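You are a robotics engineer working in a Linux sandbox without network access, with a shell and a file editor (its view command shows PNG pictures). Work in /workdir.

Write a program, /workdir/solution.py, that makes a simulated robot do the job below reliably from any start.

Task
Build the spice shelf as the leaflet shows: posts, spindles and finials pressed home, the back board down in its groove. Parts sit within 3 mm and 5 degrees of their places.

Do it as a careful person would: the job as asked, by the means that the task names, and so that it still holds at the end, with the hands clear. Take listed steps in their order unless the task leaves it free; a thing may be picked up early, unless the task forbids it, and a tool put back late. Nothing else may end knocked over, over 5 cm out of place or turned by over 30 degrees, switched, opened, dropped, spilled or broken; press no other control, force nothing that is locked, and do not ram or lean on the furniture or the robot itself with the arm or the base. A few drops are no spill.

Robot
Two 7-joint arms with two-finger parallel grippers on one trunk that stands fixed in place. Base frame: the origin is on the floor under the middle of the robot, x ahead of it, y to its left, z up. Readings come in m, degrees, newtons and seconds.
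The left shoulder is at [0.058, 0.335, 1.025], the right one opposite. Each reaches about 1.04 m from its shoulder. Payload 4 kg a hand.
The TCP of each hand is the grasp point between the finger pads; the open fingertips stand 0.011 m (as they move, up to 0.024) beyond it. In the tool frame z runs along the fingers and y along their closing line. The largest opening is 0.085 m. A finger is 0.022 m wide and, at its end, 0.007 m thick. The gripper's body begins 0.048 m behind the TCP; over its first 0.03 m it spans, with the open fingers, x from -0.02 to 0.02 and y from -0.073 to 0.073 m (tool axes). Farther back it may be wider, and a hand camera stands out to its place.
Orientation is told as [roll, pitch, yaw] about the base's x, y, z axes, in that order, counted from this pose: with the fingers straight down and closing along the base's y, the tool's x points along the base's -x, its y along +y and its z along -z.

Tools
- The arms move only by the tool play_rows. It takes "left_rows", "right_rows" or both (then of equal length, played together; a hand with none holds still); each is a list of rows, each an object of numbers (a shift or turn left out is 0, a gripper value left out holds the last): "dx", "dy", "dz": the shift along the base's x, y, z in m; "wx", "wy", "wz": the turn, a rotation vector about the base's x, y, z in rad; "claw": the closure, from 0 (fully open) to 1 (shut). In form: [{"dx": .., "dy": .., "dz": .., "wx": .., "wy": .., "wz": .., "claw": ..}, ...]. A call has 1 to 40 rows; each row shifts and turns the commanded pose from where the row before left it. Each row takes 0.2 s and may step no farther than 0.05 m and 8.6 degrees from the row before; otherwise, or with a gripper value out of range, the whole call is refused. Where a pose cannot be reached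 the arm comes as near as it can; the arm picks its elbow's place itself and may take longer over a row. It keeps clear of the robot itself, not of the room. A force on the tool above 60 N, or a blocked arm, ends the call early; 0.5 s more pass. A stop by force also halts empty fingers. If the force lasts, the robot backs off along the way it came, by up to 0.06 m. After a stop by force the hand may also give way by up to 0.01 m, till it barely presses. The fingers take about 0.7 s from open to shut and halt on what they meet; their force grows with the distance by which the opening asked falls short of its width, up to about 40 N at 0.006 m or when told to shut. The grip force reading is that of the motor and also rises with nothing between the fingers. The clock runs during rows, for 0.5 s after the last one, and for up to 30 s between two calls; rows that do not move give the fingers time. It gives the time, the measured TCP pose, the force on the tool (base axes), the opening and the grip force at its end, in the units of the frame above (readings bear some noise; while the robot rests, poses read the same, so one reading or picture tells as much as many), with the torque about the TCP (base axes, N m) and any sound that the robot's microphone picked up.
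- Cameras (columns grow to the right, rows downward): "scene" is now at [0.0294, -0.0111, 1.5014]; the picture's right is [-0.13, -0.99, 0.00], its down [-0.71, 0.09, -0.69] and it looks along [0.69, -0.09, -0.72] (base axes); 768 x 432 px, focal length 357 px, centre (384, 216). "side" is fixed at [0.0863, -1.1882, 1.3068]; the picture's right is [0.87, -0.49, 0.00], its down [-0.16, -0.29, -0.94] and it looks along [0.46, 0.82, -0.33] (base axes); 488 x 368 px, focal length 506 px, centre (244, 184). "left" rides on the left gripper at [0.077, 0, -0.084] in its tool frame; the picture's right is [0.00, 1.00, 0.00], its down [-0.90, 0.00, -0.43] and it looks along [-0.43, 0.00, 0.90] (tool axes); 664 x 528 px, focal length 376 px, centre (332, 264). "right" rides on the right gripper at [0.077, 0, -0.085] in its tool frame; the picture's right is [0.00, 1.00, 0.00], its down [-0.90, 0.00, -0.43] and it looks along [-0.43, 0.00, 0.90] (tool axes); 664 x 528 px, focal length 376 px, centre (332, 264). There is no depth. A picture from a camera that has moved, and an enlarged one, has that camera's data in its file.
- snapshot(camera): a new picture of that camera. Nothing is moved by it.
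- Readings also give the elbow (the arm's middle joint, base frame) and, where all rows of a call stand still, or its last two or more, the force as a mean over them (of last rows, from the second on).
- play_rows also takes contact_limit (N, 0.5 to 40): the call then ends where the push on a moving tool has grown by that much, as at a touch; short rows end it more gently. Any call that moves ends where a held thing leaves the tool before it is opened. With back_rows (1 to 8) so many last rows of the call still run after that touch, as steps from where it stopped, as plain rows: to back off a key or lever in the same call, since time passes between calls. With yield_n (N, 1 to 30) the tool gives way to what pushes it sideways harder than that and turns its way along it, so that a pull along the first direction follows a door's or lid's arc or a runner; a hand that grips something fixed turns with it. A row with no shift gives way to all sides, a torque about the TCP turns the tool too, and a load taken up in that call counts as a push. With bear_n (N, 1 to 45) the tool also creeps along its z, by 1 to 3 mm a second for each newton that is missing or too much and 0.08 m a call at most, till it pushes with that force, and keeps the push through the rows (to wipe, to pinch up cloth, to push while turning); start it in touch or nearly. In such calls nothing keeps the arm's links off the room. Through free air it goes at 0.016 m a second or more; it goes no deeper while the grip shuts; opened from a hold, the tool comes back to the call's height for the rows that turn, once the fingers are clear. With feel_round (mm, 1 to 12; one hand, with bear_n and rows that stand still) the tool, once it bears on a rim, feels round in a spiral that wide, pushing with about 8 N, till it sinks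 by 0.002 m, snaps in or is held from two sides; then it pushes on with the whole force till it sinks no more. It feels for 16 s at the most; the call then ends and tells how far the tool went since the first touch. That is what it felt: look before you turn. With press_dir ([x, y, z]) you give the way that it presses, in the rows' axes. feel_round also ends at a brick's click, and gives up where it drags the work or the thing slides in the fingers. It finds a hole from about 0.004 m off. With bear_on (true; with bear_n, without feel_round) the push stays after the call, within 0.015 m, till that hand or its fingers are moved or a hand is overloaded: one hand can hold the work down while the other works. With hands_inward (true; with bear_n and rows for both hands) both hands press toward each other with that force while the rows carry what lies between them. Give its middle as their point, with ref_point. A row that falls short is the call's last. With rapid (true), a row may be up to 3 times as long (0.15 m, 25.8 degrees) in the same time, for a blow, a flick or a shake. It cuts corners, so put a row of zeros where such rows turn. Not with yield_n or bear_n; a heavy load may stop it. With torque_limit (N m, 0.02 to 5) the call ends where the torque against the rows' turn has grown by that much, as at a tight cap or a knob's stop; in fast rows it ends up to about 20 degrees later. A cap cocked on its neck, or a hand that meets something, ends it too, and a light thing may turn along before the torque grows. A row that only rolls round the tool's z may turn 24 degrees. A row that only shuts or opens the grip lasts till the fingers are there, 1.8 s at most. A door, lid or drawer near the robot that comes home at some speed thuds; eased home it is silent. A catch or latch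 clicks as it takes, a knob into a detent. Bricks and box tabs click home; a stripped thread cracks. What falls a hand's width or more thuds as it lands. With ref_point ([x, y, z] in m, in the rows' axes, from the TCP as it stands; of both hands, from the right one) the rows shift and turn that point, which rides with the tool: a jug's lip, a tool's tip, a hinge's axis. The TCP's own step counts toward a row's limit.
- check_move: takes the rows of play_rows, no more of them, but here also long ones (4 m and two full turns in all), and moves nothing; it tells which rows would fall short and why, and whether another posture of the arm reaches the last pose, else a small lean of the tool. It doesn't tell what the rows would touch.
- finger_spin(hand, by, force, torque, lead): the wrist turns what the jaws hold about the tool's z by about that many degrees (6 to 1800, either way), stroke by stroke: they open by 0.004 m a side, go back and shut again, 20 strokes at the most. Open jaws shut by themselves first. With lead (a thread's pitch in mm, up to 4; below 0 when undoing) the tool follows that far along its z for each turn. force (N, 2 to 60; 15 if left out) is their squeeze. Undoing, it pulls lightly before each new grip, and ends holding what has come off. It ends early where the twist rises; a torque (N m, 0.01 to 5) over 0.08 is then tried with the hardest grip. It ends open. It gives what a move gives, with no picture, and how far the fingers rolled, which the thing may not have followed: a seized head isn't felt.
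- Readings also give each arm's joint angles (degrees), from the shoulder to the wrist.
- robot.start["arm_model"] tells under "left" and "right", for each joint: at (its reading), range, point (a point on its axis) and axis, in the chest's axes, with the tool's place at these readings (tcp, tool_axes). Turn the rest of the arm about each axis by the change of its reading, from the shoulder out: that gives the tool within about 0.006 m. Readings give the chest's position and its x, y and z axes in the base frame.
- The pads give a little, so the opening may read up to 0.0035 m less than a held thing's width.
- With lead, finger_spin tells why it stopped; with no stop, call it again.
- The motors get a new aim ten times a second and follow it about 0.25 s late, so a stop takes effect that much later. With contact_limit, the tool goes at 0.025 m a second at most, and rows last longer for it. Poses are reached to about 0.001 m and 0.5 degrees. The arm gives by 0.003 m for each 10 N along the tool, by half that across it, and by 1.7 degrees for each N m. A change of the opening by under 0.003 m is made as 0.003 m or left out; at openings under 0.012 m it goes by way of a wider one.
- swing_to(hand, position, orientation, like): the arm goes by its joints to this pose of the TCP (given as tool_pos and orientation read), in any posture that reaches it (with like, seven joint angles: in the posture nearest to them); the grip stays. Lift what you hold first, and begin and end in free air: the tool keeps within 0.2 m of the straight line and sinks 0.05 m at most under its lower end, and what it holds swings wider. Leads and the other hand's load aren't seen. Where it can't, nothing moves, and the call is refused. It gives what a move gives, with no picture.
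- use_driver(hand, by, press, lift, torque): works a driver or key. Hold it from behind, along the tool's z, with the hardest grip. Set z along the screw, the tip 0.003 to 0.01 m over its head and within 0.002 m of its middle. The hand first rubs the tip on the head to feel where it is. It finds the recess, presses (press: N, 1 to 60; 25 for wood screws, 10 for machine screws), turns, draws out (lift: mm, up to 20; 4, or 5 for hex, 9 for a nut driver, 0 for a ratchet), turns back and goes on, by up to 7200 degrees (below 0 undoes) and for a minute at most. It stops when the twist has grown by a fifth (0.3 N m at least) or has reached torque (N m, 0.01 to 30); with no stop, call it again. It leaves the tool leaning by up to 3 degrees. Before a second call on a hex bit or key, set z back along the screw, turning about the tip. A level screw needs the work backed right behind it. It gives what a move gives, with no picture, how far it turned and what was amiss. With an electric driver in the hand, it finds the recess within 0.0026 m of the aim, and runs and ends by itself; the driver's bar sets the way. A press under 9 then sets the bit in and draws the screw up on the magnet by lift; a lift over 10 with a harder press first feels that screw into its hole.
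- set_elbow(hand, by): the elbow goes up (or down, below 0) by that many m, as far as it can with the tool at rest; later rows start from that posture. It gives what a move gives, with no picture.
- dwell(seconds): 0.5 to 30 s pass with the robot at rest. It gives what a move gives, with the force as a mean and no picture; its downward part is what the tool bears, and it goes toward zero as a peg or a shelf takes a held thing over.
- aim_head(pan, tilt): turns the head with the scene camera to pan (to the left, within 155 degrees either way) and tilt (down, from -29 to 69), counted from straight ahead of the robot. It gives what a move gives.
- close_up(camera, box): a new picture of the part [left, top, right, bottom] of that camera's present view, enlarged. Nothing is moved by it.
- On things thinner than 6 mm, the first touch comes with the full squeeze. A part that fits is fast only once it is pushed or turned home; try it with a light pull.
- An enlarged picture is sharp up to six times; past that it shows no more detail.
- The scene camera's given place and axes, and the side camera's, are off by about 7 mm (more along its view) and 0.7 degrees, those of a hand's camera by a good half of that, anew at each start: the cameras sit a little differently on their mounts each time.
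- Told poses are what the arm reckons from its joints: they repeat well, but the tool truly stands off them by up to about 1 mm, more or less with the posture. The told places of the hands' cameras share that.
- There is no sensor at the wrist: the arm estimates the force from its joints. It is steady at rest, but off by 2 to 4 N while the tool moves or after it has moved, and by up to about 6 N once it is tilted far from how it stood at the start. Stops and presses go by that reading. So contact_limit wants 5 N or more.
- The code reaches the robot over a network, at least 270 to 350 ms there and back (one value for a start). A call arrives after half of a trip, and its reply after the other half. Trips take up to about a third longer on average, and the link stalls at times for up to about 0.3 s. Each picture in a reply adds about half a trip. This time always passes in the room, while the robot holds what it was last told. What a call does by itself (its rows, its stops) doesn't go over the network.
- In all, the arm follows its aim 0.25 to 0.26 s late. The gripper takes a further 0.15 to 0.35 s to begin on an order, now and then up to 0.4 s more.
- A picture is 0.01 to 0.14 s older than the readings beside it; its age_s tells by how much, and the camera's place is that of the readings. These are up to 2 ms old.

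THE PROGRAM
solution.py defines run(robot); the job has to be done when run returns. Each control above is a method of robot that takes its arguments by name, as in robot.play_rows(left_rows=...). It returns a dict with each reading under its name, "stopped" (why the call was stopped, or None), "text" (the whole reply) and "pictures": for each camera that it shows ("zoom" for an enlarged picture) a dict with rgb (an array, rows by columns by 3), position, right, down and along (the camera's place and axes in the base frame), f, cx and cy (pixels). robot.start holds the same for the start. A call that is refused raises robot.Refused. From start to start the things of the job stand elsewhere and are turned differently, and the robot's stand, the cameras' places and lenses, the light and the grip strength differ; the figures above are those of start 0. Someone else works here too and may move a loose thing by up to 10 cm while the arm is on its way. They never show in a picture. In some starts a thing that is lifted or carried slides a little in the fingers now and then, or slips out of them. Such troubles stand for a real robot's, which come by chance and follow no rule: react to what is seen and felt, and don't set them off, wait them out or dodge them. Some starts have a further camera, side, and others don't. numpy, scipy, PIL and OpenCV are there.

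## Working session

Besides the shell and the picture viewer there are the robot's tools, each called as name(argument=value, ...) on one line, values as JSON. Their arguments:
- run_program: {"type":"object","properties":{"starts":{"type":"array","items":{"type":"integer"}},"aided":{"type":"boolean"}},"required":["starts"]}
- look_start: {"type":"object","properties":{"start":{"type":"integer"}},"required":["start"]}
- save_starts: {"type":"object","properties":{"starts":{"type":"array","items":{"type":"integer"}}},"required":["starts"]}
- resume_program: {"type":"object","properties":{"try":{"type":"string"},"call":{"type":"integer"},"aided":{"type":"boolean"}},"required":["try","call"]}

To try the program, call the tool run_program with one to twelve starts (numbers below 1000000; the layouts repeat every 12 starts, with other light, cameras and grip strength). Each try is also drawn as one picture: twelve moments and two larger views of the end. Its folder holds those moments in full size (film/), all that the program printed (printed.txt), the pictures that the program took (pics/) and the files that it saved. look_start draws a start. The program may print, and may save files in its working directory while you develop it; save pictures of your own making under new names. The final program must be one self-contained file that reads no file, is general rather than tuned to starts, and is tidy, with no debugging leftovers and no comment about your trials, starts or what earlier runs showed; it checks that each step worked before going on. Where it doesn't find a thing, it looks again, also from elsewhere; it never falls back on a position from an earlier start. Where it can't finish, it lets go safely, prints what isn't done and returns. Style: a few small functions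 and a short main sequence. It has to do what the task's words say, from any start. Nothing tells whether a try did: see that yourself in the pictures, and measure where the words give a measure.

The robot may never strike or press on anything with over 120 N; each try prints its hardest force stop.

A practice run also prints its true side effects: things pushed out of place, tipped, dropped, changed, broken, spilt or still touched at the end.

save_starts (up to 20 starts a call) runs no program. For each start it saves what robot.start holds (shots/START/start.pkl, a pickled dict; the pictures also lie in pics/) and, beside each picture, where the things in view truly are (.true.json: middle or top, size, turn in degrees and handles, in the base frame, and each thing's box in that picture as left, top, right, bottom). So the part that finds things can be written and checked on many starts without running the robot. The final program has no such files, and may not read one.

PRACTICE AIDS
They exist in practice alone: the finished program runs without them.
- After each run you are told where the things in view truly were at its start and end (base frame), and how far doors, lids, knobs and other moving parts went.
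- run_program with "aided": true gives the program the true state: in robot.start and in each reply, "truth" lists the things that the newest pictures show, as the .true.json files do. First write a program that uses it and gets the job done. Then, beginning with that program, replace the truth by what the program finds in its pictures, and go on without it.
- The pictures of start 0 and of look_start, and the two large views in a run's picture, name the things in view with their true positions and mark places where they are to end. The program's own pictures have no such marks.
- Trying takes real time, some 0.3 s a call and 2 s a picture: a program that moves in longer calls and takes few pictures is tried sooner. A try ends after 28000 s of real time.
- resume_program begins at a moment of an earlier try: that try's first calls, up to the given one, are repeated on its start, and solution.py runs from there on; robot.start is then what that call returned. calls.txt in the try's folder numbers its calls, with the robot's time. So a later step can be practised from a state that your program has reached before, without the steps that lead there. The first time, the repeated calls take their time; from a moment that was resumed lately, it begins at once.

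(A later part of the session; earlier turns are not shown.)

```bash
cd /workdir && ls && ls runs | tail -15
```

```text
__pycache__
build.sh
cal1.py
cal2.py
chk.py
ed.py
ev.sh
exp1.py
exp10.py
exp11.py
exp12.py
exp13.py
exp14.py
exp15.py
exp16.py
exp2.py
exp3.py
exp4.py
exp5.py
exp6.py
exp7.py
exp8.py
exp9.py
handm.py
inject.py
last.sh
lay
lg.sh
lib0.py
lint.py
meas.py
meas2.py
mont.py
pics
runs
shots
solution.py
solution_v6_clean.py
src
src_v1
src_v2
src_v3
src_v3b
src_v4
src_v5
src_v5b
src_v6
src_v7a
src_v7b
start0
strip.py
sum.py
t1.py
t2.py
t3.py
t4.py
t5.py
t6.py
t7.py
t7b.py
t8.py
t_loc.py
tcov.py
tdet.py
tf.py
tfar.py
tfar2.py
tfar3.py
tfar4.py
tfar5.py
tgap.py
tl.py
tleaf.py
tleaf2.py
tleaf3.py
tplan.py
tposts.py
trail.py
trail2.py
tstage.py
tstat.py
tsur.py
ttri.py
vv.py
028_start737
028_start738
028_start739
028_start740
028_start741
028_start742
028_start743
029_start744
029_start745
029_start746
029_start747
029_start748
029_start749
029_start753
029_start754
```

```bash
cd /workdir && cat build.sh && cat strip.py && cat ev.sh && wc -l src/*
```

```text
#!/bin/bash
cd /workdir; cat src/[a-z]_*.py src/dev.py "$@" > solution.py; python3 -m py_compile solution.py
import glob,re
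s=''.join(open(f).read().rstrip('\n')+'\n\n' for f in sorted(glob.glob('/workdir/src/[a-z]_*.py')))
s=''.join(l for l in s.splitlines(True) if not l.rstrip().endswith('#dev'))
s=re.sub(r'\n{2,}(# -{20,})',r'\n\n\n\1',s).rstrip('\n')+'\n'
open('/workdir/solution.py','w').write(s)
#!/bin/bash
# eventful lines of the runs of one batch
for d in runs/$1_start${2:-*}; do echo "== ${d##*start}"; ./lg.sh $d | sed 's/holes 0;//g; s/DROP t [^;]*;/DROP;/g; s/array//g' | grep -E 'INJECT|DROP|SURVEY|stroke|SEEN|RAIL|DRAG|RESULT|Stopped|unwind|stopped|reach|False|tamp|pop' | cut -c1-${3:-360}; done
  164 src/a_base.py
  115 src/b_kit.py
  347 src/c_parts.py
  287 src/d_arm.py
   38 src/dev.py
  176 src/e_plan.py
  267 src/f_bench.py
  335 src/g_steps.py
   38 src/h_main.py
 1767 total
```

```bash
cd /workdir && cat src/dev.py src/h_main.py && ./build.sh && echo built
```

```text
import sys, os, pickle, time
np.set_printoptions(precision=4,suppress=True,linewidth=170)
_run='runs' in os.getcwd()
_out=open('log.txt','w') if _run else sys.stdout
def print(*a,**k):
    __import__('builtins').print(*a,**k,file=_out,flush=True)
def mm(v): return np.round(np.array(v)*1000,1)
def show(a,tag=''):
    r=a.reading
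    extra=[l for l in r['text'].split('\n') if not l.startswith(('left_','right_','chest','head','clock','left joints','right joints'))]
    print(tag,a.side[0],'t',r['clock'],'p',mm(a.pose[:3,3]),'off',mm(a.pose[:3,3]-a.aim[:3,3]),np.degrees(rotvec(a.pose[:3,:3]@a.aim[:3,:3].T)).round(1),'F',a.force.round(1),'w',round(a.width*1000,1),'q',a.read('joint angles').round().astype(int),*extra)
_n=[0]
def record(a,v,reply):
    _n[0]+=1
    d=dict(v.__dict__);d['rgb']=d['rgb'].astype(np.uint8)
    T=a.truth=reply.get('truth') or []
    os.makedirs('v',exist_ok=True);pickle.dump((d,a.side,a.kit,a.mount,a.pose,a.width,T),open('v/%03d.pkl'%_n[0],'wb'))
    near=[t for t in T if any(k in t['name'] for k in('post','finial','spindle','rail','back')) and np.linalg.norm(np.array(t['centre'])-a.base_pose[:3,3])<.07]
    print('    view',_n[0],*['| %s %s tilt %s'%(t['name'].split()[-1],mm(apply(inverse(a.kit),t['centre'])).round().astype(int),t['tilt']) for t in near])
def desc(T):
    z=T[:3,2];x=T[:3,0];return 'p%s tilt %.0f az %.0f cam az %.0f z %.1f'%(mm(T[:3,3]).round().astype(int),np.degrees(np.arccos(np.clip(-z[2],-1,1))),np.degrees(np.arctan2(z[1],z[0])),np.degrees(np.arctan2(x[1],x[0])),x[2])
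def showplan(p):
    k=p.part.kind
    print('PLAN',k.name,p.arm.side,'direct' if p.goal[2,2]>.9 else 'DRAG' if p.holds.width==0 else 'relay','w%.0f'%(p.holds.width*1e3),'cost %.1f'%p.cost,'part',mm(p.part.middle).round(),p.part.pose[:3,2].round(2),'\n   pick',desc(p.pick),'| place',desc(p.place),'| hold',mm((inverse(p.pick)@p.part.pose)[:3,3]))
def note(a):
    pickle.dump(dict(hold=a.hold,kind=a.load.kind.name),open('v/%03d.note'%_n[0],'wb'))
    k=a.load.kind;c=apply(a.kit@a.held,Z*np.ptp(k.solids[...,2])/2)
    t=min((t for t in a.truth if k.name in t['name']),key=lambda t:np.linalg.norm(c-t['centre']),default=None)
    if t: print('  inhand',_n[0],mm((t['centre']-c)@a.base_pose[:3,:3]).round().astype(int),'tilt',t['tilt'])
def truth_of(a,p,found=None):
    k=p.kind;c=apply(p.pose,Z*k.length/2)
    T=[t for t in getattr(a,'truth',[]) if k.name in t['name']]
    if not T: return
    t=min(T,key=lambda t:np.linalg.norm(apply(inverse(a.kit),t['centre'])-c));e=c-apply(inverse(a.kit),t['centre'])
    dt=np.degrees(np.arccos(np.clip(p.pose[2,2],-1,1)))-t['tilt']
    if found is False or abs(e).max()>.0025 or abs(dt)>8: print('  SEEN',_n[0],k.name,found,mm(c).round(),'err',mm(e).round(),round(dt))


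# ---------------------------------------------------------------- the job

STEPS = ([("the corner posts", fit_turned, POST, hole) for hole in POST.sockets]
         + [("the spindles", fit_turned, SPINDLE, hole) for hole in HOLES[1:8]]
         + [("the rail", fit_rail)]
         + [("the finials", fit_turned, FINIAL, pin) for pin in FINIAL.sockets]
         + [("the back board", fit_board)])


def clear_hands(bench):
    """Sets down whatever is still held, and takes the hands away."""
    arm = bench.busy
    if arm and arm.load is bench.board:
        arm.probe(-0.15 * Z, 6)
        let_go(arm)
    elif arm and arm.load:
        put_back(bench, arm)
    bench.use(None)


def run(robot):
    bench, steps = None, list(STEPS)
    try:
        bench = Bench(robot)
        bench.prepare()
        while steps:
            _, step, *arguments = steps[0]
            step(bench, *arguments)
            steps.pop(0)
        print("The shelf is built.")
    except Exception as trouble:
        import traceback; print(traceback.format_exc()) #dev
        print(f"Stopped: {trouble}. Not done: {', '.join(dict.fromkeys(step[0] for step in steps))}.")
    if bench:
        with contextlib.suppress(Unfinished, Dropped, robot.Refused):
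            clear_hands(bench)
built
```

run_program(starts=[760,761,762,763,764,765,766,767,768,769,770,771], aided=true)

```text
start 760: the program ran to its end; ended at 720 s after 336 calls; force stops 0; side effects: none; picture: runs/030_start760/film.png
truly, at the start (base frame, m): gallery rail middle [0.605, -0.03, 0.77], turned -90.0 degrees; arched back board middle [0.825, -0.03, 0.796], turned -90.0 degrees; turned spindle middle [0.675, 0.34, 0.786], turned -90.0 degrees; turned spindle middle [0.675, 0.294, 0.786], turned -90.0 degrees; turned spindle middle [0.675, 0.248, 0.786], turned -90.0 degrees; turned spindle middle [0.675, 0.202, 0.786], turned -90.0 degrees; turned spindle middle [0.75, 0.317, 0.786], turned -90.0 degrees; turned spindle middle [0.75, 0.271, 0.786], turned -90.0 degrees; turned spindle middle [0.75, 0.225, 0.786], turned -90.0 degrees; corner post middle [0.842, -0.239, 0.762], turned 142.0 degrees; brass finial middle [0.514, -0.22, 0.75], turned 90.0 degrees; corner post middle [0.785, -0.429, 0.762], turned 4.0 degrees; brass finial middle [0.646, -0.257, 0.763], turned 108.0 degrees
truly, at the end (base frame, m): gallery rail middle [0.679, -0.03, 0.821], turned -90.0 degrees; arched back board middle [0.754, -0.029, 0.804], turned -90.0 degrees; turned spindle middle [0.678, 0.051, 0.793], turned -150.0 degrees; turned spindle middle [0.678, -0.029, 0.793], turned -160.0 degrees; turned spindle middle [0.678, -0.109, 0.793], turned -152.0 degrees; turned spindle middle [0.678, -0.149, 0.793], turned 178.0 degrees; turned spindle middle [0.678, 0.091, 0.793], turned -160.0 degrees; turned spindle middle [0.678, 0.011, 0.793], turned -160.0 degrees; turned spindle middle [0.678, -0.069, 0.793], turned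 -161.0 degrees; corner post middle [0.678, 0.133, 0.799], turned 162.0 degrees; brass finial middle [0.678, -0.191, 0.839], turned 153.0 degrees; corner post middle [0.678, -0.191, 0.799], turned 174.0 degrees; brass finial middle [0.678, 0.133, 0.839], turned 148.0 degrees; lettered mug middle [0.44, 0.995, 0.978], turned -38.0 degrees

start 761: the program ran to its end; ended at 626 s after 308 calls; force stops 0; side effects: none; picture: runs/030_start761/film.png
truly, at the start (base frame, m): gallery rail middle [0.52, 0.406, 0.77], turned -45.0 degrees; arched back board middle [0.675, 0.562, 0.796], turned -45.0 degrees; turned spindle middle [0.308, 0.718, 0.786], turned -45.0 degrees; turned spindle middle [0.34, 0.685, 0.786], turned -45.0 degrees; turned spindle middle [0.373, 0.653, 0.786], turned -45.0 degrees; turned spindle middle [0.405, 0.62, 0.786], turned -45.0 degrees; turned spindle middle [0.377, 0.754, 0.786], turned -45.0 degrees; turned spindle middle [0.41, 0.722, 0.786], turned -45.0 degrees; turned spindle middle [0.442, 0.689, 0.786], turned -45.0 degrees; corner post middle [0.856, 0.369, 0.762], turned 122.0 degrees; brass finial middle [0.692, 0.235, 0.763], turned 135.0 degrees; corner post middle [0.905, 0.345, 0.762], turned -154.0 degrees; brass finial middle [0.718, 0.315, 0.763], turned 54.0 degrees; oak shelf board middle [0.598, 0.484, 0.761], turned -45.0 degrees; shelf kit board middle [0.598, 0.484, 0.756], turned -45.0 degrees
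truly, at the end (base frame, m): gallery rail middle [0.571, 0.458, 0.821], turned -45.0 degrees; arched back board middle [0.623, 0.511, 0.804], turned -45.0 degrees; turned spindle middle [0.514, 0.514, 0.793], turned -118.0 degrees; turned spindle middle [0.57, 0.458, 0.793], turned -147.0 degrees; turned spindle middle [0.627, 0.401, 0.793], turned -149.0 degrees; turned spindle middle [0.655, 0.373, 0.793], turned -62.0 degrees; turned spindle middle [0.486, 0.543, 0.793], turned -117.0 degrees; turned spindle middle [0.542, 0.486, 0.793], turned -147.0 degrees; turned spindle middle [0.599, 0.429, 0.793], turned -64.0 degrees; corner post middle [0.456, 0.572, 0.799], turned 66.0 degrees; brass finial middle [0.685, 0.343, 0.839], turned 148.0 degrees; corner post middle [0.685, 0.343, 0.799], turned -70.0 degrees; brass finial middle [0.456, 0.572, 0.839], turned 143.0 degrees; oak shelf board middle [0.597, 0.484, 0.761], turned -45.0 degrees; shelf kit board middle [0.598, 0.484, 0.756], turned -45.0 degrees

start 762: the program ran to its end; ended at 755 s after 341 calls; force stops 0; side effects: none; picture: runs/030_start762/film.png
truly, at the start (base frame, m): gallery rail middle [0.605, 0.02, 0.77], turned -90.0 degrees; arched back board middle [0.825, 0.02, 0.796], turned -90.0 degrees; turned spindle middle [0.675, 0.39, 0.786], turned -90.0 degrees; turned spindle middle [0.675, 0.344, 0.786], turned -90.0 degrees; turned spindle middle [0.675, 0.298, 0.786], turned -90.0 degrees; turned spindle middle [0.675, 0.252, 0.786], turned -90.0 degrees; turned spindle middle [0.75, 0.367, 0.786], turned -90.0 degrees; turned spindle middle [0.75, 0.321, 0.786], turned -90.0 degrees; turned spindle middle [0.75, 0.275, 0.786], turned -90.0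 degrees; corner post middle [0.84, -0.182, 0.762], turned -32.0 degrees; brass finial middle [0.584, -0.2, 0.763], turned -177.0 degrees; corner post middle [0.761, -0.362, 0.762], turned 52.0 degrees; brass finial middle [0.622, -0.21, 0.763], turned 71.0 degrees; oak shelf board middle [0.715, 0.02, 0.761], turned -90.0 degrees; shelf kit board middle [0.715, 0.02, 0.756], turned -90.0 degrees
truly, at the end (base frame, m): gallery rail middle [0.678, 0.02, 0.821], turned -90.0 degrees; arched back board middle [0.753, 0.021, 0.804], turned -90.0 degrees; turned spindle middle [0.677, 0.1, 0.793], turned -150.0 degrees; turned spindle middle [0.677, 0.02, 0.793], turned -159.0 degrees; turned spindle middle [0.678, -0.06, 0.793], turned -160.0 degrees; turned spindle middle [0.678, -0.1, 0.793], turned -141.0 degrees; turned spindle middle [0.677, 0.14, 0.793], turned -159.0 degrees; turned spindle middle [0.677, 0.06, 0.793], turned -160.0 degrees; turned spindle middle [0.678, -0.02, 0.793], turned -160.0 degrees; corner post middle [0.677, 0.182, 0.799], turned -154.0 degrees; brass finial middle [0.678, -0.142, 0.839], turned -155.0 degrees; corner post middle [0.678, -0.142, 0.799], turned 125.0 degrees; brass finial middle [0.677, 0.182, 0.839], turned 101.0 degrees

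start 763: the program ran to its end; ended at 615 s after 294 calls; force stops 0; side effects: none; picture: runs/030_start763/film.png
truly, at the start (base frame, m): gallery rail middle [0.52, 0.406, 0.77], turned -45.0 degrees; arched back board middle [0.675, 0.562, 0.796], turned -45.0 degrees; turned spindle middle [0.308, 0.718, 0.786], turned -45.0 degrees; turned spindle middle [0.34, 0.685, 0.786], turned -45.0 degrees; turned spindle middle [0.373, 0.653, 0.786], turned -45.0 degrees; turned spindle middle [0.405, 0.62, 0.786], turned -45.0 degrees; turned spindle middle [0.377, 0.754, 0.786], turned -45.0 degrees; turned spindle middle [0.41, 0.722, 0.786], turned -45.0 degrees; turned spindle middle [0.442, 0.689, 0.786], turned -45.0 degrees; corner post middle [0.845, 0.38, 0.762], turned -149.0 degrees; brass finial middle [0.695, 0.269, 0.763], turned 133.0 degrees; corner post middle [0.926, 0.263, 0.762], turned -149.0 degrees; brass finial middle [0.691, 0.21, 0.763], turned -1.0 degrees; oak shelf board middle [0.598, 0.484, 0.761], turned -45.0 degrees; shelf kit board middle [0.598, 0.484, 0.756], turned -45.0 degrees; spice shelf leaflet middle [0.828, 0.658, 0.873], turned -38.0 degrees
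truly, at the end (base frame, m): gallery rail middle [0.571, 0.458, 0.821], turned -45.0 degrees; arched back board middle [0.624, 0.512, 0.804], turned -45.0 degrees; turned spindle middle [0.514, 0.514, 0.793], turned -117.0 degrees; turned spindle middle [0.571, 0.458, 0.793], turned -145.0 degrees; turned spindle middle [0.627, 0.401, 0.793], turned -147.0 degrees; turned spindle middle [0.656, 0.373, 0.793], turned -63.0 degrees; turned spindle middle [0.486, 0.542, 0.793], turned -117.0 degrees; turned spindle middle [0.542, 0.486, 0.793], turned -148.0 degrees; turned spindle middle [0.599, 0.43, 0.793], turned -63.0 degrees; corner post middle [0.456, 0.572, 0.799], turned 40.0 degrees; brass finial middle [0.456, 0.572, 0.839], turned 179.0 degrees; corner post middle [0.686, 0.344, 0.799], turned -140.0 degrees; brass finial middle [0.686, 0.344, 0.839], turned 13.0 degrees; oak shelf board middle [0.597, 0.485, 0.761], turned -45.0 degrees; shelf kit board middle [0.598, 0.484, 0.756], turned -45.0 degrees

start 764: the program ran to its end; ended at 722 s after 336 calls; force stops 0; side effects: none; picture: runs/030_start764/film.png
truly, at the start (base frame, m): gallery rail middle [0.605, -0.08, 0.77], turned -90.0 degrees; arched back board middle [0.825, -0.08, 0.796], turned -90.0 degrees; turned spindle middle [0.675, 0.29, 0.786], turned -90.0 degrees; turned spindle middle [0.675, 0.244, 0.786], turned -90.0 degrees; turned spindle middle [0.675, 0.198, 0.786], turned -90.0 degrees; turned spindle middle [0.675, 0.152, 0.786], turned -90.0 degrees; turned spindle middle [0.75, 0.267, 0.786], turned -90.0 degrees; turned spindle middle [0.75, 0.221, 0.786], turned -90.0 degrees; turned spindle middle [0.75, 0.175, 0.786], turned -90.0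 degrees; corner post middle [0.84, -0.38, 0.762], turned 162.0 degrees; brass finial middle [0.597, -0.281, 0.763], turned -70.0 degrees; corner post middle [0.807, -0.411, 0.762], turned -127.0 degrees; brass finial middle [0.705, -0.315, 0.763], turned -178.0 degrees; lettered mug middle [0.44, 0.945, 0.978], turned -38.0 degrees; oak shelf board middle [0.715, -0.08, 0.761], turned -90.0 degrees
truly, at the end (base frame, m): gallery rail middle [0.678, -0.08, 0.821], turned -90.0 degrees; arched back board middle [0.754, -0.079, 0.804], turned -90.0 degrees; turned spindle middle [0.678, 0.001, 0.793], turned -130.0 degrees; turned spindle middle [0.678, -0.079, 0.793], turned -161.0 degrees; turned spindle middle [0.678, -0.159, 0.793], turned -153.0 degrees; turned spindle middle [0.678, -0.199, 0.793], turned 179.0 degrees; turned spindle middle [0.678, 0.041, 0.793], turned -147.0 degrees; turned spindle middle [0.678, -0.039, 0.793], turned -160.0 degrees; turned spindle middle [0.678, -0.119, 0.793], turned -147.0 degrees; corner post middle [0.678, 0.083, 0.799], turned 168.0 degrees; brass finial middle [0.678, 0.083, 0.839], turned -46.0 degrees; corner post middle [0.678, -0.241, 0.799], turned -108.0 degrees; brass finial middle [0.678, -0.241, 0.839], turned -171.0 degrees; lettered mug middle [0.44, 0.945, 0.978], turned -38.0 degrees; water bottle middle [0.581, 0.964, 1.046], turned 20.0 degrees; water bottle cap middle [0.581, 0.964, 1.168], turned 20.0 degrees
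truly, parts that move: laser bracket slides from 0 (shut) to 160 (open) mm: -0 at the start, -0 to -0 on the way, -0 at the end

start 765: the program ran to its end; ended at 103 s after 28 calls; force stops 0; side effects: none; picture: runs/030_start765/film.png
truly, at the start (base frame, m): gallery rail middle [0.605, -0.03, 0.77], turned -90.0 degrees; arched back board middle [0.825, -0.03, 0.796], turned -90.0 degrees; turned spindle middle [0.675, 0.34, 0.786], turned -90.0 degrees; turned spindle middle [0.675, 0.294, 0.786], turned -90.0 degrees; turned spindle middle [0.675, 0.248, 0.786], turned -90.0 degrees; turned spindle middle [0.675, 0.202, 0.786], turned -90.0 degrees; turned spindle middle [0.75, 0.317, 0.786], turned -90.0 degrees; turned spindle middle [0.75, 0.271, 0.786], turned -90.0 degrees; turned spindle middle [0.75, 0.225, 0.786], turned -90.0 degrees; corner post middle [0.815, -0.225, 0.762], turned 169.0 degrees; brass finial middle [0.521, -0.019, 0.75], turned -111.0 degrees; corner post middle [0.782, -0.35, 0.762], turned -146.0 degrees; brass finial middle [0.67, -0.36, 0.763], turned -90.0 degrees; oak shelf board middle [0.715, -0.03, 0.761], turned -90.0 degrees; shelf kit board middle [0.715, -0.03, 0.756], turned -90.0 degrees
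truly, at the end (base frame, m): gallery rail middle [0.605, -0.03, 0.77], turned -90.0 degrees; arched back board middle [0.825, -0.03, 0.796], turned -90.0 degrees; turned spindle middle [0.675, 0.34, 0.786], turned -90.0 degrees; turned spindle middle [0.675, 0.294, 0.786], turned -90.0 degrees; turned spindle middle [0.675, 0.248, 0.786], turned -90.0 degrees; turned spindle middle [0.675, 0.202, 0.786], turned -90.0 degrees; turned spindle middle [0.75, 0.317, 0.786], turned -90.0 degrees; turned spindle middle [0.75, 0.271, 0.786], turned -90.0 degrees; turned spindle middle [0.75, 0.225, 0.786], turned -90.0 degrees; corner post middle [0.815, -0.225, 0.762], turned 169.0 degrees; brass finial middle [0.521, -0.019, 0.75], turned -111.0 degrees; corner post middle [0.782, -0.35, 0.762], turned -146.0 degrees; brass finial middle [0.67, -0.36, 0.763], turned -90.0 degrees; lettered mug middle [0.44, 0.995, 0.978], turned -38.0 degrees

start 766: the program ran to its end; ended at 643 s after 306 calls; force stops 0; side effects: none; picture: runs/030_start766/film.png
truly, at the start (base frame, m): gallery rail middle [0.605, -0.03, 0.77], turned -90.0 degrees; arched back board middle [0.825, -0.03, 0.796], turned -90.0 degrees; turned spindle middle [0.675, 0.34, 0.786], turned -90.0 degrees; turned spindle middle [0.675, 0.294, 0.786], turned -90.0 degrees; turned spindle middle [0.675, 0.248, 0.786], turned -90.0 degrees; turned spindle middle [0.675, 0.202, 0.786], turned -90.0 degrees; turned spindle middle [0.75, 0.317, 0.786], turned -90.0 degrees; turned spindle middle [0.75, 0.271, 0.786], turned -90.0 degrees; turned spindle middle [0.75, 0.225, 0.786], turned -90.0 degrees; corner post middle [0.739, -0.259, 0.762], turned 30.0 degrees; brass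 finial middle [0.576, -0.281, 0.763], turned 103.0 degrees; corner post middle [0.814, -0.345, 0.762], turned 154.0 degrees; brass finial middle [0.633, -0.299, 0.763], turned -27.0 degrees; oak shelf board middle [0.715, -0.03, 0.761], turned -90.0 degrees; shelf kit board middle [0.715, -0.03, 0.756], turned -90.0 degrees
truly, at the end (base frame, m): gallery rail middle [0.678, -0.029, 0.821], turned -90.0 degrees; arched back board middle [0.754, -0.029, 0.804], turned -90.0 degrees; turned spindle middle [0.678, 0.051, 0.793], turned -149.0 degrees; turned spindle middle [0.678, -0.029, 0.793], turned -160.0 degrees; turned spindle middle [0.678, -0.109, 0.793], turned -151.0 degrees; turned spindle middle [0.678, -0.149, 0.793], turned 179.0 degrees; turned spindle middle [0.678, 0.091, 0.793], turned -160.0 degrees; turned spindle middle [0.678, 0.011, 0.793], turned -159.0 degrees; turned spindle middle [0.678, -0.069, 0.793], turned -160.0 degrees; corner post middle [0.678, 0.133, 0.799], turned -151.0 degrees; brass finial middle [0.678, 0.133, 0.839], turned 127.0 degrees; corner post middle [0.678, -0.191, 0.799], turned -132.0 degrees; brass finial middle [0.678, -0.191, 0.839], turned -18.0 degrees
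truly, parts that move: laser bracket slides from 0 (shut) to 160 (open) mm: -0 at the start, -0 to -0 on the way, -0 at the end

start 767: the program ran to its end; ended at 876 s after 327 calls; force stops 0; side effects: none; picture: runs/030_start767/film.png
truly, at the start (base frame, m): gallery rail middle [0.605, -0.03, 0.77], turned -90.0 degrees; arched back board middle [0.825, -0.03, 0.796], turned -90.0 degrees; turned spindle middle [0.675, 0.34, 0.786], turned -90.0 degrees; turned spindle middle [0.675, 0.294, 0.786], turned -90.0 degrees; turned spindle middle [0.675, 0.248, 0.786], turned -90.0 degrees; turned spindle middle [0.675, 0.202, 0.786], turned -90.0 degrees; turned spindle middle [0.75, 0.317, 0.786], turned -90.0 degrees; turned spindle middle [0.75, 0.271, 0.786], turned -90.0 degrees; turned spindle middle [0.75, 0.225, 0.786], turned -90.0 degrees; corner post middle [0.798, -0.221, 0.762], turned -112.0 degrees; brass finial middle [0.597, -0.288, 0.763], turned 7.0 degrees; corner post middle [0.768, -0.416, 0.762], turned 6.0 degrees; brass finial middle [0.619, -0.242, 0.763], turned -147.0 degrees; oak shelf board middle [0.715, -0.03, 0.761], turned -90.0 degrees; shelf kit board middle [0.715, -0.03, 0.756], turned -90.0 degrees
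truly, at the end (base frame, m): gallery rail middle [0.535, -0.03, 0.746], turned -90.0 degrees; arched back board middle [0.825, -0.03, 0.796], turned -90.0 degrees; turned spindle middle [0.675, 0.34, 0.786], turned -90.0 degrees; turned spindle middle [0.675, 0.294, 0.786], turned -90.0 degrees; turned spindle middle [0.675, 0.248, 0.786], turned -90.0 degrees; turned spindle middle [0.675, 0.203, 0.786], turned -97.0 degrees; turned spindle middle [0.75, 0.317, 0.786], turned -90.0 degrees; turned spindle middle [0.75, 0.271, 0.786], turned -90.0 degrees; turned spindle middle [0.75, 0.225, 0.786], turned -90.0 degrees; corner post middle [0.708, 0.176, 0.764], turned 112.0 degrees; brass finial middle [0.597, -0.288, 0.763], turned 7.0 degrees; corner post middle [0.77, -0.406, 0.762], turned 77.0 degrees; brass finial middle [0.619, -0.242, 0.763], turned -147.0 degrees; lettered mug middle [0.44, 0.995, 0.978], turned -38.0 degrees

start 768: the program ran to its end; ended at 786 s after 353 calls; force stops 0; side effects: none; picture: runs/030_start768/film.png
truly, at the start (base frame, m): gallery rail middle [0.605, -0.13, 0.77], turned -90.0 degrees; arched back board middle [0.825, -0.13, 0.796], turned -90.0 degrees; turned spindle middle [0.675, 0.24, 0.786], turned -90.0 degrees; turned spindle middle [0.675, 0.194, 0.786], turned -90.0 degrees; turned spindle middle [0.675, 0.148, 0.786], turned -90.0 degrees; turned spindle middle [0.675, 0.102, 0.786], turned -90.0 degrees; turned spindle middle [0.75, 0.217, 0.786], turned -90.0 degrees; turned spindle middle [0.75, 0.171, 0.786], turned -90.0 degrees; turned spindle middle [0.75, 0.125, 0.786], turned -90.0 degrees; corner post middle [0.77, -0.358, 0.762], turned 177.0 degrees; brass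 finial middle [0.685, -0.37, 0.763], turned -143.0 degrees; corner post middle [0.825, -0.482, 0.762], turned -111.0 degrees; brass finial middle [0.511, -0.237, 0.75], turned 35.0 degrees; oak shelf board middle [0.715, -0.13, 0.761], turned -90.0 degrees; shelf kit board middle [0.715, -0.13, 0.756], turned -90.0 degrees
truly, at the end (base frame, m): gallery rail middle [0.678, -0.129, 0.821], turned -90.0 degrees; arched back board middle [0.753, -0.129, 0.804], turned -90.0 degrees; turned spindle middle [0.678, -0.049, 0.793], turned -117.0 degrees; turned spindle middle [0.678, -0.129, 0.793], turned -150.0 degrees; turned spindle middle [0.678, -0.209, 0.793], turned -152.0 degrees; turned spindle middle [0.678, -0.249, 0.793], turned 180.0 degrees; turned spindle middle [0.678, -0.009, 0.793], turned -147.0 degrees; turned spindle middle [0.678, -0.089, 0.793], turned -152.0 degrees; turned spindle middle [0.678, -0.169, 0.793], turned -140.0 degrees; corner post middle [0.678, 0.033, 0.799], turned -95.0 degrees; brass finial middle [0.678, -0.291, 0.839], turned -144.0 degrees; corner post middle [0.678, -0.291, 0.799], turned -165.0 degrees; brass finial middle [0.678, 0.033, 0.839], turned -56.0 degrees
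truly, parts that move: laser bracket slides from 0 (shut) to 160 (open) mm: -0 at the start, -0 to -0 on the way, -0 at the end

start 769: the program ran to its end; ended at 909 s after 406 calls; force stops 0; side effects: none; picture: runs/030_start769/film.png
truly, at the start (base frame, m): gallery rail middle [0.605, -0.03, 0.77], turned -90.0 degrees; arched back board middle [0.825, -0.03, 0.796], turned -90.0 degrees; turned spindle middle [0.675, 0.34, 0.786], turned -90.0 degrees; turned spindle middle [0.675, 0.294, 0.786], turned -90.0 degrees; turned spindle middle [0.675, 0.248, 0.786], turned -90.0 degrees; turned spindle middle [0.675, 0.202, 0.786], turned -90.0 degrees; turned spindle middle [0.75, 0.317, 0.786], turned -90.0 degrees; turned spindle middle [0.75, 0.271, 0.786], turned -90.0 degrees; turned spindle middle [0.75, 0.225, 0.786], turned -90.0 degrees; corner post middle [0.788, -0.261, 0.762], turned -67.0 degrees; brass finial middle [0.58, -0.295, 0.763], turned -64.0 degrees; corner post middle [0.831, -0.405, 0.762], turned 158.0 degrees; brass finial middle [0.73, -0.253, 0.763], turned 152.0 degrees
truly, at the end (base frame, m): gallery rail middle [0.678, -0.029, 0.821], turned -90.0 degrees; arched back board middle [0.754, -0.029, 0.804], turned -90.0 degrees; turned spindle middle [0.678, 0.051, 0.793], turned -150.0 degrees; turned spindle middle [0.678, -0.029, 0.793], turned -40.0 degrees; turned spindle middle [0.678, -0.109, 0.793], turned -153.0 degrees; turned spindle middle [0.678, -0.149, 0.793], turned 176.0 degrees; turned spindle middle [0.678, 0.091, 0.793], turned -161.0 degrees; turned spindle middle [0.678, 0.011, 0.793], turned -146.0 degrees; turned spindle middle [0.678, -0.069, 0.793], turned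 -161.0 degrees; corner post middle [0.678, 0.133, 0.799], turned 30.0 degrees; brass finial middle [0.678, 0.133, 0.839], turned -25.0 degrees; corner post middle [0.678, -0.191, 0.799], turned 113.0 degrees; brass finial middle [0.678, -0.191, 0.839], turned -154.0 degrees
truly, parts that move: laser bracket slides from 0 (shut) to 160 (open) mm: -0 at the start, -0 to -0 on the way, -0 at the end; laser pole crank turns from 0 (shut) to 2880 (open) degrees: -0 at the start, -0 to -0 on the way, -0 at the end

start 770: the program ran to its end; ended at 780 s after 352 calls; force stops 0; side effects: none; picture: runs/030_start770/film.png
truly, at the start (base frame, m): gallery rail middle [0.605, -0.03, 0.77], turned -90.0 degrees; arched back board middle [0.825, -0.03, 0.796], turned -90.0 degrees; turned spindle middle [0.675, 0.34, 0.786], turned -90.0 degrees; turned spindle middle [0.675, 0.294, 0.786], turned -90.0 degrees; turned spindle middle [0.675, 0.248, 0.786], turned -90.0 degrees; turned spindle middle [0.675, 0.202, 0.786], turned -90.0 degrees; turned spindle middle [0.75, 0.317, 0.786], turned -90.0 degrees; turned spindle middle [0.75, 0.271, 0.786], turned -90.0 degrees; turned spindle middle [0.75, 0.225, 0.786], turned -90.0 degrees; corner post middle [0.737, -0.248, 0.762], turned 45.0 degrees; brass finial middle [0.517, -0.315, 0.75], turned -88.0 degrees; corner post middle [0.773, -0.434, 0.762], turned 141.0 degrees; brass finial middle [0.613, -0.292, 0.763], turned -148.0 degrees; oak shelf board middle [0.715, -0.03, 0.761], turned -90.0 degrees; shelf kit board middle [0.715, -0.03, 0.756], turned -90.0 degrees
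truly, at the end (base frame, m): gallery rail middle [0.678, -0.029, 0.821], turned -90.0 degrees; arched back board middle [0.754, -0.029, 0.804], turned -90.0 degrees; turned spindle middle [0.678, 0.051, 0.793], turned -150.0 degrees; turned spindle middle [0.678, -0.029, 0.793], turned -160.0 degrees; turned spindle middle [0.678, -0.109, 0.793], turned -151.0 degrees; turned spindle middle [0.678, -0.149, 0.793], turned 179.0 degrees; turned spindle middle [0.678, 0.091, 0.793], turned -159.0 degrees; turned spindle middle [0.678, 0.011, 0.793], turned -160.0 degrees; turned spindle middle [0.678, -0.069, 0.793], turned -160.0 degrees; corner post middle [0.678, 0.133, 0.799], turned -77.0 degrees; brass finial middle [0.678, 0.133, 0.839], turned -43.0 degrees; corner post middle [0.678, -0.191, 0.799], turned -8.0 degrees; brass finial middle [0.678, -0.191, 0.839], turned -134.0 degrees; lettered mug middle [0.44, 0.995, 0.978], turned -38.0 degrees
truly, parts that move: laser bracket slides from 0 (shut) to 160 (open) mm: -0 at the start, -0 to -0 on the way, -0 at the end

start 771: the program ran to its end; ended at 633 s after 301 calls; force stops 0; side effects: none; picture: runs/030_start771/film.png
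truly, at the start (base frame, m): gallery rail middle [0.605, -0.03, 0.77], turned -90.0 degrees; arched back board middle [0.825, -0.03, 0.796], turned -90.0 degrees; turned spindle middle [0.675, 0.34, 0.786], turned -90.0 degrees; turned spindle middle [0.675, 0.294, 0.786], turned -90.0 degrees; turned spindle middle [0.675, 0.248, 0.786], turned -90.0 degrees; turned spindle middle [0.675, 0.202, 0.786], turned -90.0 degrees; turned spindle middle [0.75, 0.317, 0.786], turned -90.0 degrees; turned spindle middle [0.75, 0.271, 0.786], turned -90.0 degrees; turned spindle middle [0.75, 0.225, 0.786], turned -90.0 degrees; corner post middle [0.773, -0.259, 0.762], turned 31.0 degrees; brass finial middle [0.592, -0.266, 0.763], turned -162.0 degrees; corner post middle [0.788, -0.389, 0.762], turned 91.0 degrees; brass finial middle [0.703, -0.298, 0.763], turned 18.0 degrees; oak shelf board middle [0.715, -0.03, 0.761], turned -90.0 degrees; shelf kit board middle [0.715, -0.03, 0.756], turned -90.0 degrees
truly, at the end (base frame, m): gallery rail middle [0.678, -0.03, 0.821], turned -90.0 degrees; arched back board middle [0.754, -0.029, 0.804], turned -90.0 degrees; turned spindle middle [0.678, 0.051, 0.793], turned -150.0 degrees; turned spindle middle [0.678, -0.029, 0.793], turned -160.0 degrees; turned spindle middle [0.678, -0.109, 0.793], turned -152.0 degrees; turned spindle middle [0.678, -0.149, 0.793], turned 178.0 degrees; turned spindle middle [0.678, 0.091, 0.793], turned -159.0 degrees; turned spindle middle [0.678, 0.011, 0.793], turned -160.0 degrees; turned spindle middle [0.678, -0.069, 0.793], turned -159.0 degrees; corner post middle [0.678, 0.133, 0.799], turned -152.0 degrees; brass finial middle [0.678, 0.133, 0.839], turned -125.0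 degrees; corner post middle [0.678, -0.191, 0.799], turned 176.0 degrees; brass finial middle [0.678, -0.191, 0.839], turned 22.0 degrees
```

```bash
cd /workdir; cat runs/030_start765/log.txt | cut -c1-300 | tail -50
```

```text
    view 1
  adjust [9] [ 0.7099 -0.0316  0.764 ] 0.31 [-0.  0. -0.] 0.13 
    play l t 29.4 p [-66.9   7.1 101.7] off [0.8 0.2 0.8] [0.4 0.1 0. ] F [ 1.5 -1.9 -0.7] w 85.1 q [ 46  60  10  46  17  74 -92]
    view 2
  adjust [9, 6] [ 0.7154 -0.0294  0.7641] 0.29 [-4.  -2.5 -0.2] 0.32 
    play l t 36.6 p [-37.   62.4 101.8] off [0.2 1.  0.9] [ 0.2  0.1 -0.1] F [ 0.6  1.5 -1.6] w 85.1 q [  2  67 -45  43  17  75  78]
    view 3
  adjust [9, 6, 7] [ 0.7155 -0.0298  0.7705] 0.25 [-3.2 -1.8 -6.5] 0.29 
  adjust [9, 6, 7] [ 0.7154 -0.03    0.77  ] 0.07 [-3. -1. -6.] 0.52 CAL
    play l t 43.1 p [-324.4  611.9  300.1] off [0.2 1.5 0.1] [ 0.1 -0.3 -0. ] F [ 1.3 -1.  -1.4] w 85.1 q [-45  15 -10  85   2  80   0]
    play r t 48.1 p [-67.4 -39.6 161.9] off [-1.  -0.1 -0.4] [ 0.3 -0.1  0. ] F [-0.2  0.6  0.7] w 85.1 q [ 12  38 -20  81  20  42 -14]
    view 4
  adjust [8] [ 0.7155 -0.0284  0.7689] 0.68 [-0.  0.  0.] 0.11 
    play r t 53.9 p [-39.4 -62.3 101.1] off [ 0.8 -0.3  0.2] [ 0.  -0.2  0.1] F [0.7 0.9 1.1] w 85.1 q [ -7  65 -50  52  21  71  75]
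    view 5
  adjust [8, 7] [ 0.7168 -0.0278  0.7694] 0.54 [ 0.6 -1.2 -0. ] 0.66 
    play r t 61.1 p [-64.6  -5.1 100.6] off [ 0.7 -0.3 -0.3] [ 0.2 -0.2  0.1] F [ 0.7  0.7 -0.3] w 85.1 q [ 40  56   7  54  21  70 -95]
    view 6
  adjust [8, 7, 7] [ 0.7159 -0.0291  0.7683] 0.56 [-4.2  0.3  0.3] 1.82 
  adjust [8, 7, 7] [ 0.7165 -0.0295  0.7713] -0.25 [-0.6  1.2 -2.1] 3.27 CAL
    play r t 66.0 p [-66.3 -78.2 162.8] off [0.5 0.3 0.5] [-0.2  0.  -0.1] F [ 0.1  0.  -0.1] w 85.1 q [  7  37 -23  83  22  42 -16]
    view 7
  adjust [9] [ 0.7152 -0.0283  0.7694] 0.69 [-0.  0.  0.] 0.13 
    play r t 71.8 p [ -42.4 -102.6  100.2] off [-0.5 -0.3 -0.6] [-0.1  0.1 -0.3] F [1.  0.4 2.3] w 85.1 q [-13  65 -55  57  25  69  72]
    view 8
  adjust [9, 6] [ 0.7166 -0.0279  0.7694] 0.62 [ 0.3 -1.5 -0. ] 0.41 
    play r t 78.9 p [-63.4 -42.2  99.9] off [ 0.4  1.5 -1. ] [-0.2  0.2  0.2] F [-0.  -0.5  0. ] w 85.1 q [ 37  54   4  58  23  69 -97]
    view 9
  adjust [9, 6, 6] [ 0.7154 -0.0289  0.7688] 0.7 [-3.7 -0.8 -0.6] 2.06 
  adjust [9, 6, 6] [ 0.7167 -0.0293  0.7716] 0.02 [-1.1  1.1 -2.3] 2.53 CAL
    play r t 84.1 p [-65.5  -0.3 162.2] off [ 0.3  0.4 -0.1] [ 0.2 -0.  -0. ] F [-0.3 -0.3  1. ] w 85.1 q [ 12  42 -27  76  26  46 -17]
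    view 10
  adjust [8] [ 0.7163 -0.0285  0.7692] 0.67 [-0. -0. -0.] 0.17 
    play r t 89.8 p [-37.7 -22.  101.1] off [ 0.8 -0.3  0.2] [-0.1  0.3 -0. ] F [ 1.1 -0.2  1.2] w 85.1 q [ -2  69 -55  45  26  75  73]
    view 11
  adjust [8, 7] [ 0.7175 -0.028   0.7693] 0.53 [ 0.2 -1.4 -0. ] 0.81 
    play r t 96.9 p [-66.   35.  101.7] off [0.5 0.9 0.8] [0.2 0.4 0.1] F [1.5 0.3 0.5] w 85.1 q [ 40  60  -2  46  27  75 -96]
    view 12
  adjust [8, 7, 7] [ 0.7166 -0.0292  0.7676] 0.57 [-4.6 -0.1  1.6] 1.4 
  adjust [8, 7, 7] [ 0.7168 -0.0296  0.7712] -0.35 [-0.8  1.2 -2.1] 2.8 CAL
Traceback (most recent call last):
  File "solution.py", line 1718, in run
    bench.prepare()
    ~~~~~~~~~~~~~^^
  File "solution.py", line 1115, in prepare
    raise Unfinished("the shelf's holes can't be made out")
<run_path>.Unfinished: the shelf's holes can't be made out

Stopped: the shelf's holes can't be made out. Not done: the corner posts, the spindles, the rail, the finials, the back board.
    play r t 103.0 p [-322.7 -552.9  298.7] off [ 0.8 -0.5 -0.1] [-0.1 -0.2  0.1] F [0.5 1.2 0.3] w 85.1 q [-38  14  -2  85   0  80   2]
```

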